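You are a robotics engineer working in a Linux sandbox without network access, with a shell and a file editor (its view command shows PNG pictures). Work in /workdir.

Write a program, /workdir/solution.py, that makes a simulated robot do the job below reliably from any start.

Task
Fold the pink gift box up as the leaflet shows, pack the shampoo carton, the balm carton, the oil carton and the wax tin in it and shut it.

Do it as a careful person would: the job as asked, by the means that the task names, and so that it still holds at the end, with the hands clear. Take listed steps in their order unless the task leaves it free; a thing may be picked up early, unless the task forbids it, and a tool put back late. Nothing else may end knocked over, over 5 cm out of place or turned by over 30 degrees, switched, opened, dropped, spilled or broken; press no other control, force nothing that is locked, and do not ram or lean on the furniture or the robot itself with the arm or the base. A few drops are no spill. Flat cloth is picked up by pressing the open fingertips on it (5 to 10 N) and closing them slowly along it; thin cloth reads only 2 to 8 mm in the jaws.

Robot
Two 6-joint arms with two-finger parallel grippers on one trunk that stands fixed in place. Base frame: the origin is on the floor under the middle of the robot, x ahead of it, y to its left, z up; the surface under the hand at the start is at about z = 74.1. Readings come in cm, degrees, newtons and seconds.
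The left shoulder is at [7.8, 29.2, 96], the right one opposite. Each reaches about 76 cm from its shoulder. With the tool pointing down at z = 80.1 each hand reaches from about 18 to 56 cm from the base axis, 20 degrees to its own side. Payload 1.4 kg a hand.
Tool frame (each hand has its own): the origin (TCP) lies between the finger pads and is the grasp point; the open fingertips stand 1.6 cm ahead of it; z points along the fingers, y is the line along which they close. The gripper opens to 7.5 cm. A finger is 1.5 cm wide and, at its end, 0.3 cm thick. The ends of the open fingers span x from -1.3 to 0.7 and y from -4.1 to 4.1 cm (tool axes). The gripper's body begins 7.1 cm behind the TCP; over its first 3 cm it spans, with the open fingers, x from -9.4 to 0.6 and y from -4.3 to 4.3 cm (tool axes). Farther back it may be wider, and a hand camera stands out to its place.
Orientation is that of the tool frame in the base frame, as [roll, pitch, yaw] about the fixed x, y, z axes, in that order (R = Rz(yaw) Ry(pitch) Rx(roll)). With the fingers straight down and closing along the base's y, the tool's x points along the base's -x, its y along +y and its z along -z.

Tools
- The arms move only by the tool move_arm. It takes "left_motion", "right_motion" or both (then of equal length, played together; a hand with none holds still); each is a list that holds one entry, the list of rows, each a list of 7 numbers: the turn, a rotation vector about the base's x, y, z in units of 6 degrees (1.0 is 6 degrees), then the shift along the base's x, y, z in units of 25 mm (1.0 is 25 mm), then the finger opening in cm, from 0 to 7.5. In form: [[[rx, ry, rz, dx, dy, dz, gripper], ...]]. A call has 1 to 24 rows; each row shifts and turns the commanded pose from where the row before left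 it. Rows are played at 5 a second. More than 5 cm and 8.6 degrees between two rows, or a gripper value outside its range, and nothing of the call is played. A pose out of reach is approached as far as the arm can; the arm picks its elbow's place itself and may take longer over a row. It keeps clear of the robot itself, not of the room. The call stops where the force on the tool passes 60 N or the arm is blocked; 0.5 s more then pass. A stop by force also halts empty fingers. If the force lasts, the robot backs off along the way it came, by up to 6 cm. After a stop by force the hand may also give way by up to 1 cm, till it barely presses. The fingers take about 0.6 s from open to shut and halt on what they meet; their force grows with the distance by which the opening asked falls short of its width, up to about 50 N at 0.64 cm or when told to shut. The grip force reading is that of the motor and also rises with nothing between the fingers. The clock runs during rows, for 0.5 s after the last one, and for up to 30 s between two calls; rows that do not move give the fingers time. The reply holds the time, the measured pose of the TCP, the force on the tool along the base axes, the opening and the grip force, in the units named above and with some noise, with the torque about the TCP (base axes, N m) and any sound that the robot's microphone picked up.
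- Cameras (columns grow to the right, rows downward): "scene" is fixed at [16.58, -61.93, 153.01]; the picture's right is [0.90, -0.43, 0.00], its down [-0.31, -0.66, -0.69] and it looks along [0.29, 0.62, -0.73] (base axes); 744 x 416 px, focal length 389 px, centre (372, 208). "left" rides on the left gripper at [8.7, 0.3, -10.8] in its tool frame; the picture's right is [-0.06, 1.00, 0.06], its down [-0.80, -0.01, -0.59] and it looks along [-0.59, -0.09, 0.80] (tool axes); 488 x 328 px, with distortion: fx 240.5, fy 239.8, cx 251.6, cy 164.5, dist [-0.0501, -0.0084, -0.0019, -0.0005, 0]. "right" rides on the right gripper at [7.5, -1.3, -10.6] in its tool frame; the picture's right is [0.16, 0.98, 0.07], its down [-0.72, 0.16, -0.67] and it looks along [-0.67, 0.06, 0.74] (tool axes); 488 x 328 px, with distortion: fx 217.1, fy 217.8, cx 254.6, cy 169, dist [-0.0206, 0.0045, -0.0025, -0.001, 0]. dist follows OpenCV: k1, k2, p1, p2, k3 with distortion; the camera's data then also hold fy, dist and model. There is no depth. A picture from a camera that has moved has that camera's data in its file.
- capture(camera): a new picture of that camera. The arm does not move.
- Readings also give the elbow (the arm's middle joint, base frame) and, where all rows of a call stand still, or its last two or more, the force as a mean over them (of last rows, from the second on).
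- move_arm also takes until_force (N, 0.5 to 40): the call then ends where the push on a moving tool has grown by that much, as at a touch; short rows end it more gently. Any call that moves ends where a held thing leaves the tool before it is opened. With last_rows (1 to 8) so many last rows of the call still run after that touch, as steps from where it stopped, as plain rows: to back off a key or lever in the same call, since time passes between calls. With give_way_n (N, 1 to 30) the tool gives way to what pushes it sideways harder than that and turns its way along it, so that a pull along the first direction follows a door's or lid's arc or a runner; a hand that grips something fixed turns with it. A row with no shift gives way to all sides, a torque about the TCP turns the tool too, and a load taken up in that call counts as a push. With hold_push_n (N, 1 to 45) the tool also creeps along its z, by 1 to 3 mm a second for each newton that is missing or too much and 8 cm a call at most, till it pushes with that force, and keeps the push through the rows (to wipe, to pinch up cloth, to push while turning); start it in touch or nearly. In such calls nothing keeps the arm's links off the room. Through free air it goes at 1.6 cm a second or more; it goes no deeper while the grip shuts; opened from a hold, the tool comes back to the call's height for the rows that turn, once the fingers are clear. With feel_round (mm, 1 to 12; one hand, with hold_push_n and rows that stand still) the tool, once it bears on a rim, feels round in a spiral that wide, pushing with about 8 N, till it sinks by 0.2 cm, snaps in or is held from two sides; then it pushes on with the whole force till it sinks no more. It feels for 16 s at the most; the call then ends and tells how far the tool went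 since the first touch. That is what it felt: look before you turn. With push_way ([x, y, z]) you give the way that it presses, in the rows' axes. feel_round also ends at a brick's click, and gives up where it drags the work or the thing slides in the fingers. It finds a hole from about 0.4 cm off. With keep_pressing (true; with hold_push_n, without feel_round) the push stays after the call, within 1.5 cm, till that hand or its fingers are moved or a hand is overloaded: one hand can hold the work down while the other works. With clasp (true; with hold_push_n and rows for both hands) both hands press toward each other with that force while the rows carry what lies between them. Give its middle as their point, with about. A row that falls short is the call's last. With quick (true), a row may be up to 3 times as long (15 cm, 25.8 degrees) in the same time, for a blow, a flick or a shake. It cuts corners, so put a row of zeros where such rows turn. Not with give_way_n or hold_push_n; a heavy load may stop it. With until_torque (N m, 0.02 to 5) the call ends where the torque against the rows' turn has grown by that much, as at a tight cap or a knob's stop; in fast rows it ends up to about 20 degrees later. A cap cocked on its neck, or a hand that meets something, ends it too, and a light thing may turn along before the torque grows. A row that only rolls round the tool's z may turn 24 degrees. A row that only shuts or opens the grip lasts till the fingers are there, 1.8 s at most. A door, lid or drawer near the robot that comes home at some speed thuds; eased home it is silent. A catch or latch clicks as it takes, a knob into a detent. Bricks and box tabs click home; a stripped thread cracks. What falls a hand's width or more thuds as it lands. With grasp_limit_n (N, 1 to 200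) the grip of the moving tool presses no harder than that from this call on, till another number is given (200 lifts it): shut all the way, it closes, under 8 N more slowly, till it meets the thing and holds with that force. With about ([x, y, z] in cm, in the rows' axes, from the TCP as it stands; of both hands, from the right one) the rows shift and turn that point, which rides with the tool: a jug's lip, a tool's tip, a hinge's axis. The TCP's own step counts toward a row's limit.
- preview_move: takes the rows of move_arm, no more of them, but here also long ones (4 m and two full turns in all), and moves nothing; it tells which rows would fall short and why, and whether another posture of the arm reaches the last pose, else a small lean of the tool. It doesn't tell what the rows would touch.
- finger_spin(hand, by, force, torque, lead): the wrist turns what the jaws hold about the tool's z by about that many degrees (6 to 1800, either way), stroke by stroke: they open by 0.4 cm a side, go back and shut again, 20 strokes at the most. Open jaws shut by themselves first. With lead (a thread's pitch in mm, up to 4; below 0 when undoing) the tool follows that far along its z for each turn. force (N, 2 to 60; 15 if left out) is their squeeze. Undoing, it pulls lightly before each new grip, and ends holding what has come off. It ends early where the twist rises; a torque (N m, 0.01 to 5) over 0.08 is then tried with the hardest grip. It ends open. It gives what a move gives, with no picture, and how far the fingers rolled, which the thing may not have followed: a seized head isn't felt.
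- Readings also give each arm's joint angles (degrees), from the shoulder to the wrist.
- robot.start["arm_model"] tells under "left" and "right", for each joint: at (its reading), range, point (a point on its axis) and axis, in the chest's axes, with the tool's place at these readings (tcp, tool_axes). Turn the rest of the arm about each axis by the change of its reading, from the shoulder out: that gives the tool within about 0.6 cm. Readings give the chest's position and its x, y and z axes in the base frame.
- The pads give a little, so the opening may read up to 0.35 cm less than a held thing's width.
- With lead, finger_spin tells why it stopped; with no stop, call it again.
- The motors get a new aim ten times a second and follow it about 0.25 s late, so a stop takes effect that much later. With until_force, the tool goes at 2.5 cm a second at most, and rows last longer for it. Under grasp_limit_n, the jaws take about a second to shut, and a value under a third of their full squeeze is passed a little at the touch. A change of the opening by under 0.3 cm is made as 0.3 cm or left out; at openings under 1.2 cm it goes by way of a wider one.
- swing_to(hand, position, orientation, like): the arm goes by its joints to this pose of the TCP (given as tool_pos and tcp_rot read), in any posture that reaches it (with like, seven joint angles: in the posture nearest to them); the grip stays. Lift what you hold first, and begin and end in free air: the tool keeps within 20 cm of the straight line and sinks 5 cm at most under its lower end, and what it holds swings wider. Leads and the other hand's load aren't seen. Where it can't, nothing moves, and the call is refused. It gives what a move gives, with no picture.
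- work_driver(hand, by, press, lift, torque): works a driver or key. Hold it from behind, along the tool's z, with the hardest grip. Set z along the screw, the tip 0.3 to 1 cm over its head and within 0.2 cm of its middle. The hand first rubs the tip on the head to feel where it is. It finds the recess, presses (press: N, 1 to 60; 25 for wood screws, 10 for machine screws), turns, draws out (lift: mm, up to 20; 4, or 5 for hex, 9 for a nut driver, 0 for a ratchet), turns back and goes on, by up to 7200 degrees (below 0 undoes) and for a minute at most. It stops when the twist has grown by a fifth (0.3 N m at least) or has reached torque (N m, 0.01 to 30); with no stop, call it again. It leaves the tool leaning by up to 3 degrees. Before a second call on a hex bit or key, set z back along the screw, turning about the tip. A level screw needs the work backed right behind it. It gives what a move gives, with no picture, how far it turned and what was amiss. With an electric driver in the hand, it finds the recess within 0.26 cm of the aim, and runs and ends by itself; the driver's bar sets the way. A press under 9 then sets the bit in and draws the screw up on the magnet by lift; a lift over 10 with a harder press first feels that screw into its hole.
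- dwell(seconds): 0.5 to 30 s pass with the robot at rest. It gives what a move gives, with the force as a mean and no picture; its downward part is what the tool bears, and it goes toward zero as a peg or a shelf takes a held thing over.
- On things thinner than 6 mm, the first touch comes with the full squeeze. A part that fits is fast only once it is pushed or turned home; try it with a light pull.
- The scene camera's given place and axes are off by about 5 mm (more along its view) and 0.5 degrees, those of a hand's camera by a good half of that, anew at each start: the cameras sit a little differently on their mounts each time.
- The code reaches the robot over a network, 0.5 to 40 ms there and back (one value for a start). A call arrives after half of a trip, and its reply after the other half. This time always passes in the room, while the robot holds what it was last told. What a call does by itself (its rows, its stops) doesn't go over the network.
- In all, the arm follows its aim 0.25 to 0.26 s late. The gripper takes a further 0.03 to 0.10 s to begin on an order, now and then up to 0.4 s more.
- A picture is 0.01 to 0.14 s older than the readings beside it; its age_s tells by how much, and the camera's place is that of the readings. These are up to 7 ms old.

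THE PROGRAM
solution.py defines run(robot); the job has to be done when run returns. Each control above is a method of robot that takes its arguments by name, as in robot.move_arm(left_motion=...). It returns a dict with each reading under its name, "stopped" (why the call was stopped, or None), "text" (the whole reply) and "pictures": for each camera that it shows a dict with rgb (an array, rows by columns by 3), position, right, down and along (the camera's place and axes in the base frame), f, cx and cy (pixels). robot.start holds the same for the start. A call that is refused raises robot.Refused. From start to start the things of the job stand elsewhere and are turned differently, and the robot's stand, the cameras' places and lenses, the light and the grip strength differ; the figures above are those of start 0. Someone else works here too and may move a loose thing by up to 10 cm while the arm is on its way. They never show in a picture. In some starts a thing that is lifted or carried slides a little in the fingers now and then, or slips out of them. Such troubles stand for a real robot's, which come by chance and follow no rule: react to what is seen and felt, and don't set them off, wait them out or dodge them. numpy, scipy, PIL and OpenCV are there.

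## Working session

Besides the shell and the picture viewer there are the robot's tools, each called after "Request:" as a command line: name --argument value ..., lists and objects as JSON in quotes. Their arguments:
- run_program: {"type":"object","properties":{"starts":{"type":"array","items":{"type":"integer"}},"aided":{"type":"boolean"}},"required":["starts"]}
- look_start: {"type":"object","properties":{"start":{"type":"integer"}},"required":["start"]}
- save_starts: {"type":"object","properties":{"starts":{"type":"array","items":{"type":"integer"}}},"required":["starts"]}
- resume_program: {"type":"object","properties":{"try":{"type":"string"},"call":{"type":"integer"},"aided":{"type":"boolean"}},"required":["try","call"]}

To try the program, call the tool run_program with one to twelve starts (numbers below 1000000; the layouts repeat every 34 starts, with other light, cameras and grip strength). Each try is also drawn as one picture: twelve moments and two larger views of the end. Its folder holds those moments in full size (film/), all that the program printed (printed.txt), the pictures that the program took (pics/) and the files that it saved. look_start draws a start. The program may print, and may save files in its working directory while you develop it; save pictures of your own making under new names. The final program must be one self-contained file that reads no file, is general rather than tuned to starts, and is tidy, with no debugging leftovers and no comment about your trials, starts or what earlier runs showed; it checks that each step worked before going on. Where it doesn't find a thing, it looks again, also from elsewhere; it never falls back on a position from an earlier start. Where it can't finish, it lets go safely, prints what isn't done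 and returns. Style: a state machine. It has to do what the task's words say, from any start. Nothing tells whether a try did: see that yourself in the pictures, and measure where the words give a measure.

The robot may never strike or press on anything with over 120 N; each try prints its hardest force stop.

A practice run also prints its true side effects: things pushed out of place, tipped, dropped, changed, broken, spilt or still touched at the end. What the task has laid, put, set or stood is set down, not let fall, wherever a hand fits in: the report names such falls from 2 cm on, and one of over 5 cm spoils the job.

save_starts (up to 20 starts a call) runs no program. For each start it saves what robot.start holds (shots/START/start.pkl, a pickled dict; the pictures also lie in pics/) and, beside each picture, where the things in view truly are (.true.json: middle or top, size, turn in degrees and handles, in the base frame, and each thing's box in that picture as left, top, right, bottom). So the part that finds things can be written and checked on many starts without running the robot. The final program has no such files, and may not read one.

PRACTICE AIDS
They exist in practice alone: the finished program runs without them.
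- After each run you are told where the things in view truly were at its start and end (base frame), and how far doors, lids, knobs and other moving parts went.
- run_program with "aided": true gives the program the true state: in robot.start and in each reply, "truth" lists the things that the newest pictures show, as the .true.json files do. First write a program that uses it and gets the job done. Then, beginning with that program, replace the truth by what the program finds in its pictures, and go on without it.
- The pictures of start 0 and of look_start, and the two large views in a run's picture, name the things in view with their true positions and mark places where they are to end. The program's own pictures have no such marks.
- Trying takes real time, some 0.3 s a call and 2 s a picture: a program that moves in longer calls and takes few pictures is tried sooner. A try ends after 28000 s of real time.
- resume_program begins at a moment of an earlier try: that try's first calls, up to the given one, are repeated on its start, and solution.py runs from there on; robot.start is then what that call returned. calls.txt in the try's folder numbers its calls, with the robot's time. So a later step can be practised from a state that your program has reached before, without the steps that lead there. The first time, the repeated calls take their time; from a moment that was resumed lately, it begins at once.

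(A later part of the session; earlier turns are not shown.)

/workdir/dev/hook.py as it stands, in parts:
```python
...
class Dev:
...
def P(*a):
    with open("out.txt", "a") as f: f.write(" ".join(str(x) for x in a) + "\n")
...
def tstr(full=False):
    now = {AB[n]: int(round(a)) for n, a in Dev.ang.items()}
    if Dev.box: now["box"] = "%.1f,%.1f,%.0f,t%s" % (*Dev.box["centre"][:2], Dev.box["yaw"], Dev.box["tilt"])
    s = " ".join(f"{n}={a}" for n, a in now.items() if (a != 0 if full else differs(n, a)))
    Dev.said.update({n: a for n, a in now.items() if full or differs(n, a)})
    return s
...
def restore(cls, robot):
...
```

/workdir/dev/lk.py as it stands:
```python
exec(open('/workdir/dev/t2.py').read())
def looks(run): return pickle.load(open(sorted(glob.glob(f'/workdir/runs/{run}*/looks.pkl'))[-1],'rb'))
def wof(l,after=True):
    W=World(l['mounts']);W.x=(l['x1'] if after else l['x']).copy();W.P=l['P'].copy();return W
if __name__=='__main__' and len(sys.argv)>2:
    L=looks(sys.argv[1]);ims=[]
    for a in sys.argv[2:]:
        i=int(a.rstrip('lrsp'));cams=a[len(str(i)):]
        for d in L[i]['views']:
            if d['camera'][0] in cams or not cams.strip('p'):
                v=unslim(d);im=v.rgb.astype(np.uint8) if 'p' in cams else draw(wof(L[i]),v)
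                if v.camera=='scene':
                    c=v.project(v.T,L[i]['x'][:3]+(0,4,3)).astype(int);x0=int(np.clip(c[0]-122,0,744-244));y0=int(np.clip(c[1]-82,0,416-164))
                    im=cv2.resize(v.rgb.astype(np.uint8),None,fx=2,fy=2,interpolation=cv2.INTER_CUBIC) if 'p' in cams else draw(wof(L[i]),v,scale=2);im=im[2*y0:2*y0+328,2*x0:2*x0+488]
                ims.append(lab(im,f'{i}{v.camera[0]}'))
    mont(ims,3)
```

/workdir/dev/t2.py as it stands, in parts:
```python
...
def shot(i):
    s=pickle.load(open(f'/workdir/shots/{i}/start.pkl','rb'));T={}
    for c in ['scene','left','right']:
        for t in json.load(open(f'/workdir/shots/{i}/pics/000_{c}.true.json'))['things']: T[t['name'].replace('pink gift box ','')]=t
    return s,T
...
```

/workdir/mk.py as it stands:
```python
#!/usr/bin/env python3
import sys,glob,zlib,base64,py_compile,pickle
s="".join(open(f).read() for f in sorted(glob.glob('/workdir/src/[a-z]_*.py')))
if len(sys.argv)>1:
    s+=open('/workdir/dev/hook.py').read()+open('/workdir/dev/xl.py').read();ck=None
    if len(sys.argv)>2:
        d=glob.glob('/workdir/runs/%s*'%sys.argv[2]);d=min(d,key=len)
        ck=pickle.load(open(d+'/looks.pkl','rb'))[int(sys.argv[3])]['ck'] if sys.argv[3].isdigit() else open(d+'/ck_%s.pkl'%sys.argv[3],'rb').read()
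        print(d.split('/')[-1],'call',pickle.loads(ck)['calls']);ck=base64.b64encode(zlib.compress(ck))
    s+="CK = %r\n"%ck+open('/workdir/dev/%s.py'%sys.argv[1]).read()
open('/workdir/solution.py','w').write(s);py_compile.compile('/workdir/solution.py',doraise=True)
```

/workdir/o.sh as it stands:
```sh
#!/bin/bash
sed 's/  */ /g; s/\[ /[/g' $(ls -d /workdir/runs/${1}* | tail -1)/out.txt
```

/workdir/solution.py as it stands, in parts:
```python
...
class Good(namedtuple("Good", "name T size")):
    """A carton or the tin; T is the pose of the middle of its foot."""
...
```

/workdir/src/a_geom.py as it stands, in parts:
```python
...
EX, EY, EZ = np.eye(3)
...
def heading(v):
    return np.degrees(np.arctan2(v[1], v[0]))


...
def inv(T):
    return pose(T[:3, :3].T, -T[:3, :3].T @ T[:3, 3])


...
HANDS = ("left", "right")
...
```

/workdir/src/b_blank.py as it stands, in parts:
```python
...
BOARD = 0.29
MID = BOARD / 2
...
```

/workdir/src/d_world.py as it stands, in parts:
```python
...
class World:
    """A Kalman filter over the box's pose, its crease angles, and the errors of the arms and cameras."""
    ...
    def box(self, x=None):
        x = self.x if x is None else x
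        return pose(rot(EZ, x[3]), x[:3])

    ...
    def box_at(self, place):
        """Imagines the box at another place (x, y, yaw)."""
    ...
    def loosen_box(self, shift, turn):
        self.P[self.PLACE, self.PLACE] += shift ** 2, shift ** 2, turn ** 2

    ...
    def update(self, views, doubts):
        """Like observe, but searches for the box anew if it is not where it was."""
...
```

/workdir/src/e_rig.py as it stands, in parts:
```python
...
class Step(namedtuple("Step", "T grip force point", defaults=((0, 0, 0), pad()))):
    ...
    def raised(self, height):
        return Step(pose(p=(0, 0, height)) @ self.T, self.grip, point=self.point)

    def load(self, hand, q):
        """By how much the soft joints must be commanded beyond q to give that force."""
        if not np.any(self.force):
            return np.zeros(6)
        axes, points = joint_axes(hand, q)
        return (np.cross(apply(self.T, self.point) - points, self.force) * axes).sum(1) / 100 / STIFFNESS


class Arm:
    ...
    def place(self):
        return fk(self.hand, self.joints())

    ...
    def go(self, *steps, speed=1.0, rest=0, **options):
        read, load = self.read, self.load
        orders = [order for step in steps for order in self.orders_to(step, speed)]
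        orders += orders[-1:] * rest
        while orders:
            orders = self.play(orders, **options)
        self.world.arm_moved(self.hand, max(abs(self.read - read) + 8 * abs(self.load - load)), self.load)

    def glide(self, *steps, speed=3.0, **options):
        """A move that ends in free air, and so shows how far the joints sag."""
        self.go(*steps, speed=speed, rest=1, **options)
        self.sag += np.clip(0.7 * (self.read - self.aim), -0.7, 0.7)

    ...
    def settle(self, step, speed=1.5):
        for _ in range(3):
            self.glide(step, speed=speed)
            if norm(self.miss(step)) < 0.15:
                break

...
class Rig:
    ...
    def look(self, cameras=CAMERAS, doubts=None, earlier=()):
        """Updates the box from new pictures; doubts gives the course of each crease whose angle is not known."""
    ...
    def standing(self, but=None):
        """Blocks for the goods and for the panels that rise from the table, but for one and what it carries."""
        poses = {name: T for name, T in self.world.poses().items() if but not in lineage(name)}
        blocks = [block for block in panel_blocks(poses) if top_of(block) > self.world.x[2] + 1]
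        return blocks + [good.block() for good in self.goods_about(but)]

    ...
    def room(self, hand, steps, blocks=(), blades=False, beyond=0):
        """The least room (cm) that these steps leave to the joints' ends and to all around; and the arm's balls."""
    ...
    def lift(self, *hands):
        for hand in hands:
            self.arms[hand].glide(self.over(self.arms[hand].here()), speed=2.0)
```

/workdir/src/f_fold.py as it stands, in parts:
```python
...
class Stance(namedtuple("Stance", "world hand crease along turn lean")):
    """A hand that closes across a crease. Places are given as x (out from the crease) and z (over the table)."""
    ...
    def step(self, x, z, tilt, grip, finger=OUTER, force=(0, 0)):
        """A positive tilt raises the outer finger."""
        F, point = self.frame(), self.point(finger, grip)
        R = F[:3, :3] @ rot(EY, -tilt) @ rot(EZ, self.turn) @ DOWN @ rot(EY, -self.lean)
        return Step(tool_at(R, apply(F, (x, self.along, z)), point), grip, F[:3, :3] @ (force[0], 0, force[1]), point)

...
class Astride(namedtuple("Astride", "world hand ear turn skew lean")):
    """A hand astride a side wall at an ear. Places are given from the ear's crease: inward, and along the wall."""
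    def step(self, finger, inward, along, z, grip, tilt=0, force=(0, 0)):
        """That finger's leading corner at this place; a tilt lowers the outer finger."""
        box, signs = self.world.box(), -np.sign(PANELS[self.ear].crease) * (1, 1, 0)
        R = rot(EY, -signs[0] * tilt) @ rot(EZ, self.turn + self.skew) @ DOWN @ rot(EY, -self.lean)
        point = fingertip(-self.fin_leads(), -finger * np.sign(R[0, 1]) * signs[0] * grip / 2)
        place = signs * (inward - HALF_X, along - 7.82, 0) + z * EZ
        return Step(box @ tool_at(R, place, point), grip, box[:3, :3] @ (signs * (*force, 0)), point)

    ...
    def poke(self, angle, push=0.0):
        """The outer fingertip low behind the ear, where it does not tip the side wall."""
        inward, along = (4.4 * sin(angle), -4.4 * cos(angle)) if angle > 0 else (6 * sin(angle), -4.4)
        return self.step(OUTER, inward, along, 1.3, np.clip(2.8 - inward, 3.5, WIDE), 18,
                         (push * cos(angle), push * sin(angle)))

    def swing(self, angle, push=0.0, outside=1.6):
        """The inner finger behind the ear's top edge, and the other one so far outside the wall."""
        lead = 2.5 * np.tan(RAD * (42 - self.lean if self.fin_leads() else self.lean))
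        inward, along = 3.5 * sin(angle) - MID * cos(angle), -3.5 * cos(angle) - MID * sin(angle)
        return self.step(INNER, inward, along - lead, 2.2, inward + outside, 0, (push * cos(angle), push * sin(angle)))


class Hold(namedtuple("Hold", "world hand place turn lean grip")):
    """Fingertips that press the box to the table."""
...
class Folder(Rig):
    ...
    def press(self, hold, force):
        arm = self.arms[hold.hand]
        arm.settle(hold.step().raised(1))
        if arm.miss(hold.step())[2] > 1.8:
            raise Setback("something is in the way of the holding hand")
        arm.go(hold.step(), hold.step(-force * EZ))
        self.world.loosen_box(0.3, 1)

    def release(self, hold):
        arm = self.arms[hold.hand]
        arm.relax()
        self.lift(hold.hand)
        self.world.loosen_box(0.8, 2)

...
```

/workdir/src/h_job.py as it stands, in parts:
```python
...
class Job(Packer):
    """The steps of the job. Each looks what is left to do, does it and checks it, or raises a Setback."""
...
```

```bash
cd /workdir && ./o.sh | sed -n '/look#12 /,/look#13 /p;/look#21 /,/look#22 /p' | cut -c1-130; cat > dev/off.py <<'E'
exec(open('/workdir/dev/lk.py').read().split("if __name__")[0])
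def job_at(run,i):
    d=min(glob.glob(f'/workdir/runs/{run}*'),key=len)
    d=pickle.loads(pickle.load(open(d+'/looks.pkl','rb'))[i]['ck']) if isinstance(i,int) else pickle.load(open(d+f'/ck_{i}.pkl','rb'))
    rig=Job.__new__(Job); rig.__dict__.update(d["rig"]); rig.world=World(None); rig.world.__dict__.update(d["world"]); rig.arms={}
    rig.world.goods={n: Good(*g) for n,g in d["goods"].items()}; rig.world.packed={n: Good(*g) for n,g in d["packed"].items()}
    for h in HANDS:
        a=rig.arms[h]=Arm.__new__(Arm); a.__dict__.update(d["arms"][h]); a.world,a.carried=rig.world,a.carried and Good(*a.carried)
    rig.truth=d
    return rig
def short(s): return None if s is None else tuple(np.round(x,1).tolist() if isinstance(x,(float,tuple)) else x for x in s[1:])
E
cat > /tmp/a.py <<'E'
exec(open('/workdir/dev/off.py').read())
r=job_at('051',20);W=r.world;print(W.table[:2,3],heading(W.table[:,0]),W.depth,W.x[:4],{n:g.place() for n,g in W.goods.items()})
name='back ear+'
for hand,turn,skew,lean in itertools.product(HANDS,(90,-90),(0,),(16,26,36)):
    s=Astride(W,hand,name,turn,skew,lean)
    steps=[s.poke(-35).raised(6), s.poke(-35), s.poke(100, 2), s.swing(30), s.swing(90, 2), s.swing(180)]
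    print(short(s),np.array([r.room(hand,[t],r.standing())[0] for t in steps]),np.array([r.room(hand,[t],r.standing(),False,30)[0] for t in steps]))
E
python3 /tmp/a.py
```

```text
 look#12 c161 rs sup 0.87 [-0.8 -1.2 0.1 -1.4] s-:35/35
 ratchet ('right', 'side-', -3, -90, -3) 4.7 165
 r [-6.2 3. 1.3] m [-0.1 -0. 0.2] F [1 1 0] g7.5/0 
 r [-6.1 3. 1.1] m [-0. -0. 0.] F [1 0 0] g7.5/0 
 r [-6.4 3.5 0.9] m [-0.3 0.5 0.6] F [2 1 -26] g7.5/0 
 r [-6.4 3.5 0.9] m [-0.2 0.5 0.6] F [1 0 -25] g6.8/15 
 r [-6.3 3.4 0.9] m [-0.2 0.4 0.6] F [1 1 -26] g6.1/10 s-=60
 r [-5.6 3.5 1. ] m [0.5 0.5 0.7] F [-1 2 -26] g5.0/8 s-=86
 r [-5.5 3.5 1. ] m [0.6 0.5 0.7] F [-1 -3 -25] g3.6/0 s-=102
 r [-5.6 3.4 1.4] m [0.8 0.4 1. ] F [0 -1 -26] g2.6/0 s-=116
 r [-5.8 3.4 1.2] m [0.3 0.4 0.9] F [0 0 -25] g3.3/0 s-=106
 r [-6.6 3.4 1. ] m [-0.5 0.4 0.7] F [0 -1 -26] g7.4/0 s-=60
 r [-6.2 2.8 2.6] m [0.2 -0.2 0.1] F [1 0 0] g7.5/0 
 r [-6.5 2.6 2.7] m [-0.2 -0.4 -0.3] F [0 1 0] g7.5/0 
 look#13 c176 rs sup 0.87 [-0.8 -1.2 0.1 -1.3] s-:58/60
 look#21 c238 rs sup 0.92 [-0.7 -1.2 0.2 -1.3] be-:0/-21 fe-:0/-21
 press ('right', (0, 2, 0.29), 90, 3, 6.0) 14
 r [-0.2 1.8 1.3] m [-0.2 -0.2 0. ] F [0 0 -1] g6.0/0 
 r [-0.2 2. 1.2] m [-0.2 0. -0.1] F [-2 -2 0] g6.0/0 
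 r [-0. 1.9 1.2] m [-0. -0.1 -0.1] F [1 2 -1] g6.0/0 
 r [0.1 2.2 1. ] m [0.1 0.2 0.7] F [-1 -3 -16] g6.0/0 
 r [0.2 1.6 1. ] m [-0.4 -0.8 0.7] F [4 3 -16] g6.0/0 
 r [0.1 1.9 1.2] m [-0. -0.3 0.2] F [0 0 1] g6.0/0 
 r [0.4 1.8 7.7] m [0.3 -0.2 0.2] F [0 0 0] g6.0/0 
 look#22 c248 lrs sup 0.82 [-0.7 -1.3 0.2 -1.3] be-:0/-21 fe-:0/-21
[23.3  -0.41] -1.0 36.251921221098044 [ 38.27  -4.24  74.31 -12.3 ] {'balm carton': array([53.97, 32.33, 74.15]), 'shampoo carton': array([ 34.83, -35.76,  74.15]), 'oil carton': array([ 49.6 , -32.67,  74.15]), 'wax tin': array([45.14, 44.34, 74.15])}
('left', 'back ear+', 90, 0, 16) [-15.5  -13.98  -6.81   3.6    2.3   -6.57] [-15.5  -13.98  -6.81   3.6    2.3   -6.57]
('left', 'back ear+', 90, 0, 26) [-17.54 -16.13  -9.61   1.08  -1.12  -9.56] [-17.54 -16.13  -9.61   1.08  -1.12  -9.56]
('left', 'back ear+', 90, 0, 36) [-19.63 -18.42 -12.57  -6.28  -7.29 -12.82] [-19.63 -18.42 -12.57  -6.28  -7.29 -12.82]
('left', 'back ear+', -90, 0, 16) [-13.06 -11.54   1.45   5.38   5.44   4.22] [-13.06 -11.54   1.45   5.38   5.44   4.22]
('left', 'back ear+', -90, 0, 26) [-11.36  -9.92   2.55   5.16   5.     4.71] [-11.36  -9.92   2.55   5.16   5.     4.71]
('left', 'back ear+', -90, 0, 36) [-9.75 -8.49  1.97  4.89  4.33  4.18] [-9.75 -8.49  1.97  4.89  4.33  4.18]
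('right', 'back ear+', 90, 0, 16) [-17.85 -16.24   3.    -6.01   5.52   5.4 ] [-17.85 -16.24   3.    -6.01   5.52   5.4 ]
('right', 'back ear+', 90, 0, 26) [-11.96 -10.43   2.75   4.83   4.96   4.88] [-11.96 -10.43   2.75   4.83   4.96   4.88]
('right', 'back ear+', 90, 0, 36) [-6.16 -4.82  1.48  2.27  2.49  2.55] [-6.16 -4.82  1.48  2.27  2.49  2.55]
('right', 'back ear+', -90, 0, 16) [-25.13 -23.68  -9.28 -14.16  -9.26  -7.09] [-25.13 -23.68  -9.28 -14.16  -9.26  -7.09]
('right', 'back ear+', -90, 0, 26) [-30.87 -29.59 -14.56 -19.72 -14.48 -11.27] [-30.87 -29.59 -14.56 -19.72 -14.48 -11.27]
('right', 'back ear+', -90, 0, 36) [-36.45 -35.45 -19.86 -25.49 -19.91 -16.32] [-36.45 -35.45 -19.86 -25.49 -19.91 -16.32]
```

```bash
cd /workdir && cat > dev/x1.py <<'E'
def main(robot):
    Dev.cheat = False; Dev.verbose = 2
    r = restore(Job, robot); W = r.world; arm = r.arms["right"]
    for lean, grip, F, d in ((3, 6, 14, (-5, 0, 0)), (3, 6, 14, (0, 5, 0)), (20, 7.5, 14, (0, 0, 20)), (20, 7.5, 8, (5, 0, -20)), (-10, 7.5, 14, (0, -5, 20))):
        hold = Hold(W, "right", (0, 2, BOARD), 90, lean, grip); P(lean, grip, F, d)
        Dev.verbose = 0; arm.glide(hold.step().raised(2)); r.press(hold, F); Dev.verbose = 2
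        here = W.x[W.PLACE]; grasp = inv(arm.place()) @ W.box()
        for t in (0.33, 0.66, 1):
            with W.box_at(here + t * np.array(d)): s = hold.step(-F * EZ)
            arm.go(s, speed=0.6)
        P("hand yaw", heading((arm.place() @ grasp)[:, 0]).round(), tstr(True)[-20:])
        Dev.verbose = 0; W.loosen_box(3, 10); r.release(hold); r.look()
E
./mk.py x1 051 21
```

```text
051_start14 call 238
```

Request:
resume_program --try "051_start14" --call 238 --aided true

```text
start 14: the program ran to its end; ended at 359 s after 64 calls; force stops 0; side effects: none; picture: runs/052_start14/film.png
truly, at the start (base frame, cm): pink gift box middle [39.6, -3.4, 74.2], turned -9.0 degrees; shampoo carton middle [37.3, -35.5, 75.2], turned -90.0 degrees; pink gift box inside top [39.6, -3.3, 74.4], turned -9.0 degrees; balm carton middle [54.0, 34.3, 75.1], turned 18.0 degrees; oil carton middle [52.1, -31.5, 75.1], turned -6.0 degrees; wax tin middle [44.3, 46.0, 75.2], turned -179.0 degrees; pink gift box left lid wing middle [32.6, 18.8, 74.2], turned to 0.0 degrees (shut 90.0, open 0.0); pink gift box lid middle [42.9, 16.8, 74.2], turned to 0.0 degrees (shut 90.0, open 0.0); pink gift box left back ear middle [29.9, 8.8, 74.2], turned to 0.0 degrees (shut 90.0, open 0.0); pink gift box lid flap middle [44.4, 26.3, 74.2], turned to 0.0 degrees (shut 90.0, open 0.0); pink gift box back wall middle [41.3, 7.0, 74.2], turned to -0.0 degrees (shut 90.0, open 0.0); pink gift box left front ear middle [26.5, -12.2, 74.2], turned to -0.0 degrees (shut 90.0, open 0.0); pink gift box wall top middle [37.5, -16.5, 74.2], turned to -0.0 degrees (shut 90.0, open 0.0); pink gift box right lid wing middle [53.3, 15.5, 74.2], turned to 0.0 degrees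 (shut 90.0, open 0.0); pink gift box front wall middle [37.9, -13.8, 74.2], turned to -0.0 degrees (shut 90.0, open 0.0); pink gift box inner wall middle [37.0, -19.1, 74.2], turned to 0.0 degrees (shut 90.0, open 0.0)
truly, at the end (base frame, cm): pink gift box middle [39.0, -3.0, 74.2], turned -11.0 degrees; shampoo carton middle [37.3, -35.5, 75.2], turned -90.0 degrees; pink gift box inside top [39.0, -2.8, 74.4], turned -11.0 degrees; balm carton middle [54.0, 34.3, 75.1], turned 18.0 degrees; oil carton middle [52.1, -31.5, 75.1], turned -6.0 degrees; wax tin middle [44.3, 46.0, 75.2], turned -179.0 degrees; pink gift box left side middle [29.8, -1.3, 76.6], turned to 84.9 degrees (shut 90.0, open 0.0); pink gift box back wall middle [41.0, 7.3, 74.2], turned to -0.0 degrees (shut 90.0, open 0.0); pink gift box right side middle [48.2, -4.8, 76.6], turned to 83.7 degrees (shut 90.0, open 0.0); pink gift box right front ear middle [44.0, -11.7, 76.9], turned to 93.6 degrees (shut 90.0, open 0.0); pink gift box left back ear middle [30.8, 9.0, 76.5], turned to -21.3 degrees (shut 90.0, open 0.0); pink gift box right back ear middle [50.9, 5.3, 76.5], turned to -15.4 degrees (shut 90.0, open 0.0); pink gift box front wall middle [37.0, -13.3, 74.2], turned to 0.0 degrees (shut 90.0, open 0.0); pink gift box left front ear middle [26.8, -11.4, 76.5], turned to -21.3 degrees (shut 90.0, open 0.0); pink gift box wall top middle [36.5, -16.0, 74.2], turned to 0.0 degrees (shut 90.0, open 0.0); pink gift box lid middle [42.8, 17.2, 74.2], turned to 0.0 degrees (shut 90.0, open 0.0)
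truly, parts that move: pink gift box left lid wing turns from 90 (shut) to 0 (open) degrees: 0 at the start, 0 to 0.1 on the way, 0.1 at the end; pink gift box lid turns from 90 (shut) to 0 (open) degrees: 0 at the start, -0.3 to 0 on the way, 0 at the end; pink gift box left back ear turns from 90 (shut) to 0 (open) degrees: 0 at the start, -33 to 0.1 on the way, -21.3 at the end; pink gift box lid flap turns from 90 (shut) to 0 (open) degrees: 0 at the start, 0 to 0 on the way, 0 at the end; pink gift box back wall turns from 90 (shut) to 0 (open) degrees: -0 at the start, -0 to 0.4 on the way, -0 at the end; pink gift box left front ear turns from 90 (shut) to 0 (open) degrees: -0 at the start, -32.4 to 0.2 on the way, -21.3 at the end; pink gift box wall top turns from 90 (shut) to 0 (open) degrees: -0 at the start, -0 to -0 on the way, 0 at the end; pink gift box right lid wing turns from 90 (shut) to 0 (open) degrees: 0 at the start, 0 to 0.1 on the way, 0.1 at the end
```

```bash
cd /workdir; ./o.sh | cut -c1-100
```

```text
3 6 14 (-5, 0, 0)
 press ('right', (0, 2, 0.29), 90, 3, 6) 14
 r [-0.2 2.3 1. ] m [1.4 0.6 0.7] F [-4 -1 -16] g6.0/0 
 r [-0.2 2.5 1.2] m [3. 1.2 0.9] F [-6 -1 -14] g6.0/0 
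 r [-0.3 2.5 1.4] m [4.6 1.5 1.1] F [-7 0 -14] g5.9/0 
hand yaw -12.0 box=39.0,-3.0,-11,t0
 look#0 c251 lrs sup 0.85 [-0.7 -1.3 0.2 -1.2] be-:0/-21 fe-:0/-21
3 6 14 (0, 5, 0)
 press ('right', (0, 2, 0.29), 90, 3, 6) 14
 r [-0.1 2.1 0.9] m [0.2 -1.5 0.6] F [0 3 -16] g6.0/0 
 r [-0.1 2.2 1. ] m [0.6 -3.1 0.7] F [1 5 -15] g6.0/0 
 r [0.1 2.2 1.1] m [1.1 -4.7 0.8] F [-3 6 -15] g6.0/0 
hand yaw -12.0 box=39.0,-3.0,-11,t0
 look#1 c264 lrs sup 0.82 [-0.7 -1.3 0.2 -1.2] be-:0/-21 fe-:0/-21
20 7.5 14 (0, 0, 20)
 press ('right', (0, 2, 0.29), 90, 20, 7.5) 14
 r [0. 2.1 0.9] m [0.3 0.1 0.6] F [2 1 -14] g7.5/0 
 r [0.1 1.8 0.9] m [0.5 -0.1 0.6] F [1 1 -14] g7.5/0 
 r [0.1 1.5 0.9] m [0.8 -0.4 0.6] F [0 0 -13] g7.5/0 
hand yaw 3.0 box=39.0,-3.0,-11,t0
 look#2 c276 lrs sup 0.87 [-0.8 -1.3 0.2 -1.2] be-:0/-21 fe-:0/-21
20 7.5 8 (5, 0, -20)
 press ('right', (0, 2, 0.29), 90, 20, 7.5) 8
 r [0.1 2.4 0.9] m [-1.7 0. 0.6] F [6 1 -12] g7.5/0 
 r [0.3 2.7 1.2] m [-3.4 0. 0.9] F [9 2 -13] g7.4/0 
 r [0.5 3.1 1.3] m [-5.1 0.2 1. ] F [11 2 -15] g7.4/0 
hand yaw -31.0 box=39.0,-3.0,-11,t0
 look#3 c289 lrs sup 0.86 [-0.7 -1.3 0.2 -1.2] be-:0/-21 fe-:0/-21
-10 7.5 14 (0, -5, 20)
 press ('right', (0, 2, 0.29), 90, -10, 7.5) 14
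 r [-0.3 2.2 1. ] m [-0.5 1.9 0.7] F [2 -1 -15] g7.5/0 
 r [-0.4 2.8 1. ] m [-0.6 4.1 0.7] F [0 -6 -16] g7.5/0 
 r [-0.6 3.2 1.2] m [-1. 6.2 0.9] F [3 -6 -17] g7.5/0 
hand yaw 7.0 box=39.0,-3.0,-11,t0
 look#4 c302 lrs sup 0.83 [-0.7 -1.3 0.2 -1.2] be-:0/-21 fe-:0/-21
END call 302 t=359 be-=-21 fe-=-21 s-=85 be+=-15 fe+=94 s+=84 box=39.0,-3.0,-11,t0
```

```bash
cd /workdir && grep -l -i "drag" runs/*/out.txt runs/*/*.py 2>/dev/null | head; ls runs/030_start14; for r in 027 028 029 030 031; do echo == $r; grep -n "box=" runs/${r}_*/out.txt | sed 's/  */ /g' | cut -c1-130 | head -12; done
```

```text
runs/050_start14/out.txt
runs/051_start14/out.txt
runs/027_start14/solution.py
runs/028_start14/solution.py
runs/029_start14/solution.py
runs/030_start14/solution.py
runs/031_start14/solution.py
runs/032_start14/solution.py
runs/033_start14/solution.py
runs/034_start14/solution.py
calls.txt
ck_ears.pkl
ck_front.pkl
ck_inner.pkl
film
film.png
looks.pkl
out.txt
pics
printed.txt
solution.py
== 027
1: r [ -2.8 -33.6 17.4] m [-0. -0.1 0. ] F [0 0 0] g7.5 box=39.6,-3.4,-9,t0
2:CHECKPOINT seen call 25 t=27 box=39.6,-3.4,-9,t0
4: r [-7.1 0.6 -0.1] m [ 0.3 0.6 -0.4] F [ 0 1 -25] g6.3 box=39.5,-3.4,-9,t0
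6: r [-7.3 0.1 -0.1] m [-0.3 0.1 -0.4] F [ -1 -1 -28] g6.9 box=39.4,-3.4,-9,t0
32:CHECKPOINT s1 call 103 t=116 s-=62 box=39.4,-3.4,-9,t0
34: r [ 7.9 -0.3 0.2] m [ 0.9 -0.3 -0.1] F [ 1 0 -27] g6.9 box=39.5,-3.4,-9,t0
41: r [7.3 0.1 1. ] m [ 0.4 0.1 -0.1] F [-3 -2 -1] g7.5 s+=5 box=39.5,-3.4,-9,t1
42: r [ 7.4 -0.1 0.2] m [ 0.5 -0.1 -0.1] F [ 6 1 -25] g7.5 s+=9 box=39.5,-3.4,-9,t0
44: r [ 6.4 0.2 -0. ] m [-0.4 0.2 -0.3] F [ -1 -1 -22] g6.1 s+=55 box=39.3,-3.4,-10,t0
47: r [6.4 0. 1.2] m [-0.1 0. 0.1] F [-1 -1 0] g7.5 box=39.2,-3.4,-10,t0
74:CHECKPOINT s2 call 181 t=211 s-=62 be+=-13 s+=84 fe+=-13 box=39.2,-3.4,-10,t0
75:END call 181 t=211 s-=62 be+=-13 s+=84 fe+=-13 box=39.2,-3.4,-10,t0
== 028
21: r [-3. 2.9 0.5] m [ 0.7 -0.1 0.2] F [ -2 -1 -23] g5.8 be-=-13 fe-=-13 s-=104 box=39.2,-3.3,-10,t0
23: r [-3.9 3.1 2.5] m [0. 0.1 0. ] F [-2 -3 0] g7.5 box=39.2,-3.4,-10,t0
25: r [-5.5 3.1 1.1] m [-0.5 0.1 0.4] F [ -2 0 -21] g3.0 be-=-35 fe-=-34 s-=150 box=39.2,-3.3,-10,t0
33:CHECKPOINT s2 call 252 t=306 be-=-35 fe-=-35 s-=91 be+=-23 s+=88 fe+=-23 box=39.2,-3.3,-10,t0
37: r [ -8.1 -12.2 2.4] m [-1.2 -3.9 0.4] F [ 2 9 -9] g3.8 back=1 fe-=27 rim=2 front=-5 inner=2 box=39.2,-3.3,-10,t1
38: r [ -9.3 -10.6 2.4] m [-1.1 -3.2 0.4] F [ 3 5 -6] g1.1 back=0 fe-=20 rim=1 front=-2 inner=1 s-=100 box=39.2,-3.3,-10,t0
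39: r [ -8.1 -10.4 2.3] m [-1.8 1.1 0.3] F [ 3 -3 -2] g4.5 back=2 rim=2 front=-7 s-=111 box=39.2,-3.3,-10,t2
40: r [-10. -10. 7.9] m [0.3 0.5 0.5] F [1 0 0] g4.5 back=0 fe-=4 rim=1 front=-1 s-=91 box=39.2,-3.3,-10,t0
48: l [ 0.3 16.1 7.3] m [ 0.2 0.1 -0.1] F [0 0 1] g6.0 box=39.1,-3.3,-10,t0
53: l [-8.3 12.2 2.6] m [-1.5 3.9 0.6] F [ 3 -7 -7] g3.9 lid=3 be-=26 back=-4 front=1 s-=102 box=39.1,-3.3,-10,t1
54: l [-9.3 10.4 2.5] m [-1.1 2.9 0.5] F [ 0 -5 -4] g1.0 lid=1 be-=19 back=-2 front=0 s-=100 box=39.1,-3.3,-10,t0
55: l [-8.3 10.3 2.3] m [-2. -1.3 0.3] F [ 4 4 -5] g4.5 lid=5 back=-6 rim=1 s-=110 box=39.1,-3.3,-10,t1
== 029
42:END call 362 t=464 be-=153 fe-=89 rim=1 front=-1 s-=88 be+=-23 s+=84 fe+=88 box=39.3,-3.3,-9,t0
== 030
25: r [-2.4 -0.6 0.7] m [2.5 2.1 0.4] F [ -2 -1 -11] g6.0/0 box=37.5,-3.6,-11,t0
36:CHECKPOINT ears call 449 t=599 be-=92 fe-=92 s-=87 be+=93 s+=87 fe+=92 box=37.3,-3.8,-11,t0
38:CHECKPOINT front call 455 t=605 be-=92 fe-=92 s-=87 be+=93 s+=87 fe+=92 box=37.3,-3.8,-11,t0
52:CHECKPOINT inner call 469 t=622 be-=92 fe-=92 s-=87 be+=93 s+=87 fe+=92 box=37.3,-3.9,-11,t0
53:END call 469 t=622 be-=92 fe-=92 s-=87 be+=93 s+=87 fe+=92 box=37.3,-3.9,-11,t0
== 031
11:CHECKPOINT inner call 466 t=623 be-=92 fe-=92 inner=5 s-=87 be+=93 s+=87 fe+=92 box=37.3,-3.9,-11,t0
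12:END call 466 t=623 be-=92 fe-=92 inner=5 s-=87 be+=93 s+=87 fe+=92 box=37.3,-3.9,-11,t0
```

```bash
cd /workdir && cat > dev/x1.py <<'E'
def main(robot):
    Dev.cheat = False; Dev.verbose = 2
    r = restore(Job, robot); W = r.world; arm = r.arms["right"]
    for lean, grip, F, d in ((3, 6, 3, (-6, 0, 0)), (3, 6, 3, (0, 6, 0)), (3, 6, 1.5, (6, 0, 0)), (3, 1, 2, (0, -6, 0))):
        hold = Hold(W, "right", (0, 2, BOARD), 90, lean, grip); P(lean, grip, F, d)
        Dev.verbose = 0; arm.glide(hold.step().raised(2)); r.press(hold, F); Dev.verbose = 2
        here = W.x[W.PLACE]; grasp = inv(arm.place()) @ W.box()
        for t in (0.33, 0.66, 1):
            with W.box_at(here + t * np.array(d)): s = hold.step(-F * EZ)
            arm.go(s, speed=0.6)
        Dev.verbose = 0; W.x[:2] = (arm.place() @ grasp)[:2, 3]; W.loosen_box(2, 5); r.release(hold); r.look()
    for d in ((0, 0, 20), (-3, 4, -20)):
        s = Stance(W, "right", "side+", 4, 90, 4); P("wall", d)
        arm.glide(s.step(1.5, 7, 0, 3)); r.look(["right"]); arm.settle(s.step(1.7, 6, 0, 3)); arm.go(s.step(1.7, 2.6, 0, 3)); Dev.verbose = 2
        arm.go(s.step(MID + 0.2, 2.6, 0, 0.3)._replace(grip=0), speed=0.5, rest=2, grasp_limit_n=20)
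        here = W.x[W.PLACE]; grasp = inv(arm.place()) @ W.box()
        for t in (0.5, 1):
            with W.box_at(here + t * np.array(d)): st = s.step(MID + 0.2, 2.6, 0, 0.3)._replace(grip=0)
            arm.go(st, speed=0.8)
        Dev.verbose = 0; B = arm.place() @ grasp; W.x[W.PLACE] = *B[:2, 3], heading(B[:, 0]); P(W.x[:4]); W.loosen_box(1, 5); arm.go(s.step(1.7, 2.6, 0, 3), grasp_limit_n=200); r.lift("right"); r.look()
E
./mk.py x1 051 21
```

```text
051_start14 call 238
```

Request:
resume_program --try "051_start14" --call 238 --aided true

```text
start 14: the program ran to its end; ended at 372 s after 76 calls; force stops 0; side effects: care box is still touched; picture: runs/053_start14/film.png
truly, at the start (base frame, cm): pink gift box middle [39.6, -3.4, 74.2], turned -9.0 degrees; shampoo carton middle [37.3, -35.5, 75.2], turned -90.0 degrees; pink gift box inside top [39.6, -3.3, 74.4], turned -9.0 degrees; balm carton middle [54.0, 34.3, 75.1], turned 18.0 degrees; oil carton middle [52.1, -31.5, 75.1], turned -6.0 degrees; wax tin middle [44.3, 46.0, 75.2], turned -179.0 degrees; pink gift box left lid wing middle [32.6, 18.8, 74.2], turned to 0.0 degrees (shut 90.0, open 0.0); pink gift box lid middle [42.9, 16.8, 74.2], turned to 0.0 degrees (shut 90.0, open 0.0); pink gift box left back ear middle [29.9, 8.8, 74.2], turned to 0.0 degrees (shut 90.0, open 0.0); pink gift box lid flap middle [44.4, 26.3, 74.2], turned to 0.0 degrees (shut 90.0, open 0.0); pink gift box back wall middle [41.3, 7.0, 74.2], turned to -0.0 degrees (shut 90.0, open 0.0); pink gift box left front ear middle [26.5, -12.2, 74.2], turned to -0.0 degrees (shut 90.0, open 0.0); pink gift box wall top middle [37.5, -16.5, 74.2], turned to -0.0 degrees (shut 90.0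, open 0.0); pink gift box right lid wing middle [53.3, 15.5, 74.2], turned to 0.0 degrees (shut 90.0, open 0.0); pink gift box front wall middle [37.9, -13.8, 74.2], turned to -0.0 degrees (shut 90.0, open 0.0); pink gift box inner wall middle [37.0, -19.1, 74.2], turned to 0.0 degrees (shut 90.0, open 0.0)
truly, at the end (base frame, cm): pink gift box middle [39.1, -1.7, 74.2], turned -11.0 degrees; shampoo carton middle [37.3, -35.5, 75.2], turned -90.0 degrees; pink gift box inside top [39.2, -1.5, 74.4], turned -11.0 degrees; balm carton middle [54.0, 34.3, 75.1], turned 18.0 degrees; oil carton middle [52.1, -31.5, 75.1], turned -6.0 degrees; wax tin middle [44.3, 46.0, 75.2], turned -179.0 degrees; pink gift box right side middle [48.4, -3.4, 76.6], turned to 83.6 degrees (shut 90.0, open 0.0); pink gift box right front ear middle [44.1, -10.4, 76.9], turned to 92.9 degrees (shut 90.0, open 0.0); pink gift box back wall middle [41.1, 8.6, 74.2], turned to 0.0 degrees (shut 90.0, open 0.0); pink gift box front wall middle [37.2, -12.1, 74.2], turned to 0.0 degrees (shut 90.0, open 0.0); pink gift box left side middle [29.9, 0.0, 76.6], turned to 84.4 degrees (shut 90.0, open 0.0); pink gift box right back ear middle [51.0, 6.6, 76.5], turned to -15.4 degrees (shut 90.0, open 0.0); pink gift box wall top middle [36.7, -14.7, 74.2], turned to 0.0 degrees (shut 90.0, open 0.0); pink gift box inner wall middle [36.2, -17.3, 74.2], turned to 0.0 degrees (shut 90.0, open 0.0); pink gift box left back ear middle [30.8, 10.3, 76.5], turned to -21.3 degrees (shut 90.0, open 0.0); pink gift box left front ear middle [26.9, -10.2, 76.5], turned to -21.2 degrees (shut 90.0, open 0.0)
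truly, parts that move: pink gift box left lid wing turns from 90 (shut) to 0 (open) degrees: 0 at the start, 0 to 0 on the way, 0 at the end; pink gift box lid turns from 90 (shut) to 0 (open) degrees: 0 at the start, -0.1 to 0 on the way, -0 at the end; pink gift box left back ear turns from 90 (shut) to 0 (open) degrees: 0 at the start, -21.3 to 0 on the way, -21.3 at the end; pink gift box lid flap turns from 90 (shut) to 0 (open) degrees: 0 at the start, 0 to 0 on the way, 0 at the end; pink gift box back wall turns from 90 (shut) to 0 (open) degrees: -0 at the start, -0 to 0.1 on the way, 0 at the end; pink gift box left front ear turns from 90 (shut) to 0 (open) degrees: -0 at the start, -21.3 to -0 on the way, -21.2 at the end; pink gift box wall top turns from 90 (shut) to 0 (open) degrees: -0 at the start, -0 to -0 on the way, 0 at the end; pink gift box right lid wing turns from 90 (shut) to 0 (open) degrees: 0 at the start, 0 to 0.1 on the way, 0.1 at the end
```

```bash
cd /workdir; ./o.sh | grep -v press | cut -c1-100
```

```text
3 6 3 (-6, 0, 0)
 r [-0.1 2.3 1.2] m [1.9 0.7 0.9] F [-3 -1 -6] g6.0/0 
 r [-0.7 2.3 1.4] m [3.1 1.2 1.1] F [-2 -3 -5] g6.0/0 box=38.5,-2.9,-11,t0
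 r [-2.6 2.2 1.4] m [3.2 1.5 1.1] F [-3 -1 -2] g6.0/0 box=37.3,-2.8,-12,t0
 look#0 c250 lrs sup 0.85 [-0.7 -1.3 0.2 -1.1] be-:0/-21 fe-:0/-21
3 6 3 (0, 6, 0)
 r [-0.2 2. 1. ] m [0.3 -1.9 0.7] F [0 4 -4] g6.0/0 
 r [-0.3 2.2 1.1] m [0.6 -3.6 0.8] F [0 7 -3] g6.0/0 
 r [-0.7 3.6 1.2] m [0.7 -4.2 0.9] F [0 7 -6] g6.0/0 box=37.0,-1.4,-12,t0
 look#1 c263 lrs sup 0.83 [-0.7 -1.3 0.2 -1. ] be-:0/-21 fe-:0/-21
3 6 1.5 (6, 0, 0)
 r [0.1 1.9 1.1] m [-1.8 -0.6 0.8] F [3 3 -2] g6.0/0 box=37.0,-1.1,-13,t0
 r [1. 2. 1.3] m [-2.9 -0.9 1. ] F [4 2 -5] g6.0/0 box=37.5,-1.1,-12,t0
 r [2.6 2.4 1.5] m [-3.2 -1.1 1.2] F [5 3 -8] g6.0/0 box=38.5,-1.1,-12,t0
 look#2 c275 lrs sup 0.84 [-0.6 -1.3 0.2 -1.2] be-:0/-21 fe-:0/-21
3 1 2 (0, -6, 0)
 r [0.2 2.1 1. ] m [-0.3 2. 0.7] F [0 -5 -4] g1.0/1 
 r [0.8 0.5 1. ] m [-0.1 2.4 0.7] F [0 -1 -1] g1.0/0 box=38.7,-1.6,-11,t0
 r [1.4 -1.2 1. ] m [0. 2.7 0.7] F [-1 -3 -1] g1.0/0 box=38.8,-2.0,-11,t0
 look#3 c286 lrs sup 0.84 [-0.7 -1.3 0.2 -1.9] be-:0/-21 fe-:0/-21
wall (0, 0, 20)
 look#4 c288 r sup 0.46 [-0.7 -1.3 0.2 -1.8] be-:0/-21 fe-:0/-21
 r [6.4 -1. 1.8] m [-3.1 -5. -0.8] F [1 -1 -11] g0.0/44 
 r [6.7 -0.6 1.9] m [-1.9 -6.2 -0.7] F [-1 1 -18] g0.0/44 
 r [6.8 -0.6 1.8] m [-0.8 -7.6 -0.8] F [-4 4 -16] g0.0/45 
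[38.03 -5.13 74.32 5.72]
 look#5 c300 lrs sup 0.80 [-0.6 -1.3 0.2 -1.3] be-:0/-21 fe-:0/-21 s+:72/84
wall (-3, 4, -20)
 look#6 c302 r sup 0.84 [-0.6 -1.3 0.2 -1.3] be-:0/-21 fe-:0/-21 s+:69/84
 r [5.3 -0.8 1.3] m [-4.2 -4.8 -1.3] F [-2 -9 -27] g0.0/3 box=39.8,-0.7,-10,t0
 r [5.2 -0.8 1.4] m [-3. -4.8 -1.2] F [0 -6 -25] g0.0/2 
 r [5.2 -0.8 1.5] m [-1.4 -4.7 -1.1] F [-2 -6 -21] g0.0/2 
[40.16 -0.44 74.28 -31.18]
 look#7 c314 lrs sup 0.76 [-0.5 -1.2 0.2 -0.8] be-:0/-21 fe-:0/-21 s+:66/84
END call 314 t=372 be-=-21 fe-=-21 s-=84 be+=-15 fe+=93 s+=84 box=39.1,-1.7,-11,t0
```

```bash
cd /workdir && cat > /tmp/a.py <<'E'
exec(open('/workdir/dev/off.py').read())
for run,ck in (('027','seen'),('030','ears'),('046','tucks'),('050','survey'),('051','fold_sides')):
    try: d=pickle.load(open(glob.glob(f'runs/{run}*/ck_{ck}.pkl')[0],'rb'))
    except Exception as e: print(run,e); continue
    x=d['world']['x'];P=d['world']['P'];print(run,x[:4],'\n  L',x[18:24],x[42:48],'\n  R',x[24:30],x[48:54],np.sqrt(np.diag(P))[48:54])
import collections
print(sorted({tuple(np.round(shot(i)[1]['pink gift box']['size'],1)) for i in range(36) if 'pink gift box' in shot(i)[1]}))
E
python3 /tmp/a.py; grep -n "def dev_survey" -A22 runs/027_start14/solution.py | cut -c1-160; ./o.sh 046 | grep 'F \[.* -2[0-9]\]' | head -5| cut -c1-100;  ls runs/050_start14/pics | head -20
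```

```text
027 [39.55 -3.99 74.07 -9.9 ] 
  L [ 0.8  -0.48  0.62 -1.75 -0.69  0.94] [ 0.06  0.04 -0.52 -0.22  0.   -0.01] 
  R [-1.35  2.67 -3.04  4.36  2.8  -1.32] [-0.3  -0.16 -0.03  0.23  0.02 -0.07] [0.06 0.06 0.12 0.21 0.23 0.22]
030 [ 36.51  -5.29  74.34 -12.98] 
  L [ 2.51 -0.35 -0.28 -1.16 -0.49  1.09] [ 0.09  0.09 -0.54 -0.02 -0.14 -0.04] 
  R [-2.    0.25 -0.11  4.4   2.54 -0.5 ] [-0.32 -0.25 -0.01 -0.1   0.09  0.  ] [0.05 0.04 0.06 0.12 0.2  0.19]
046 [ 34.8   -5.17  74.29 -17.43] 
  L [ 2.53 -0.35 -0.13 -1.42 -0.58  1.13] [ 0.08  0.12 -0.59  0.08 -0.15  0.04] 
  R [-2.04  0.25  0.02  4.25  2.53 -0.32] [-0.33 -0.26 -0.01 -0.12  0.15 -0.07] [0.05 0.03 0.06 0.11 0.19 0.19]
050 [ 38.71  -4.78  74.15 -11.05] 
  L [ 2.   -0.81  0.79 -1.66 -0.84  0.9 ] [ 0.08  0.03 -0.52 -0.23 -0.02 -0.03] 
  R [-1.19  0.31  0.42  3.44  2.72 -0.07] [-0.32 -0.21 -0.03  0.06  0.1   0.11] [0.06 0.06 0.12 0.21 0.24 0.23]
051 [ 38.22  -4.21  74.22 -12.28] 
  L [ 1.86 -0.76  0.54 -1.4  -0.78  1.06] [ 0.08  0.03 -0.53 -0.23 -0.03 -0.05] 
  R [-1.71 -0.28 -0.63  5.65  2.92 -0.68] [-0.33 -0.41  0.7  -0.27  0.15 -0.2 ] [0.05 0.04 0.06 0.14 0.21 0.19]
[(np.float64(18.3), np.float64(16.3), np.float64(0.3))]
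1096:def dev_survey(r):
1097-    W = r.world
1098-    r.picture("scene"); b = Dev.box
1099-    W.x[:4] = [*b["centre"][:2], b["foot_top_z"][0], b["yaw"]]; W.P[:4, :4] = np.diag([0.5, 0.5, 0.5, 1]) ** 2
1100-    r.fence = W.box() @ pose(rot(EZ, 0 if cos(W.x[3]) > 0 else 180)) @ pose(p=(17.9, 0, 0))
1101-    for h in HANDS:
1102-        r.travel(**{OTHER[h]: r.parked(OTHER[h])})
1103-        V = []
1104-        for turn, z in ((-40, 13), (20, 9), (-90, 9)):
1105-            R = rot(EZ, 180 + turn * SIDE[h]) @ DOWN if False else rot(EZ, turn * SIDE[h]) @ DOWN
1106-            r.travel(**{h: Step(tool_at(R, (34, 8 * SIDE[h], W.x[2] + z)), 3.0)})
1107-            v = r.picture(h); W.sight_fingers(v, r.arms[h].width) or P('no fingers'); r.look([h])
1108-    r.look()
1109-CK = None
1110-def flap(r, name, top, alongs, n=6):
1111-    W = r.world; L = flap_length(name)
1112-    st = r.flap_stance(name, alongs); P(name, short(st))
1113-    r.alone(st.hand, st.step(L - 6.9, 0, 0, WIDE, INNER)); r.look()
1114-    for i in range(n):
1115-        if W.angle(name) < 6: r.crack(st, L)
1116-        else: r.ratchet(st, L, top)
1117-        r.look([st.hand, "scene"], doubts={name: (0, 120)})
1118-    r.lift(st.hand)
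000_left.json
000_left.png
000_right.json
000_right.png
000_scene.json
000_scene.png
001_left.json
001_left.png
002_right.json
002_right.png
003_scene.json
003_scene.png
007_left.json
007_left.png
009_left.json
009_left.png
012_left.json
012_left.png
016_right.json
016_right.png
```

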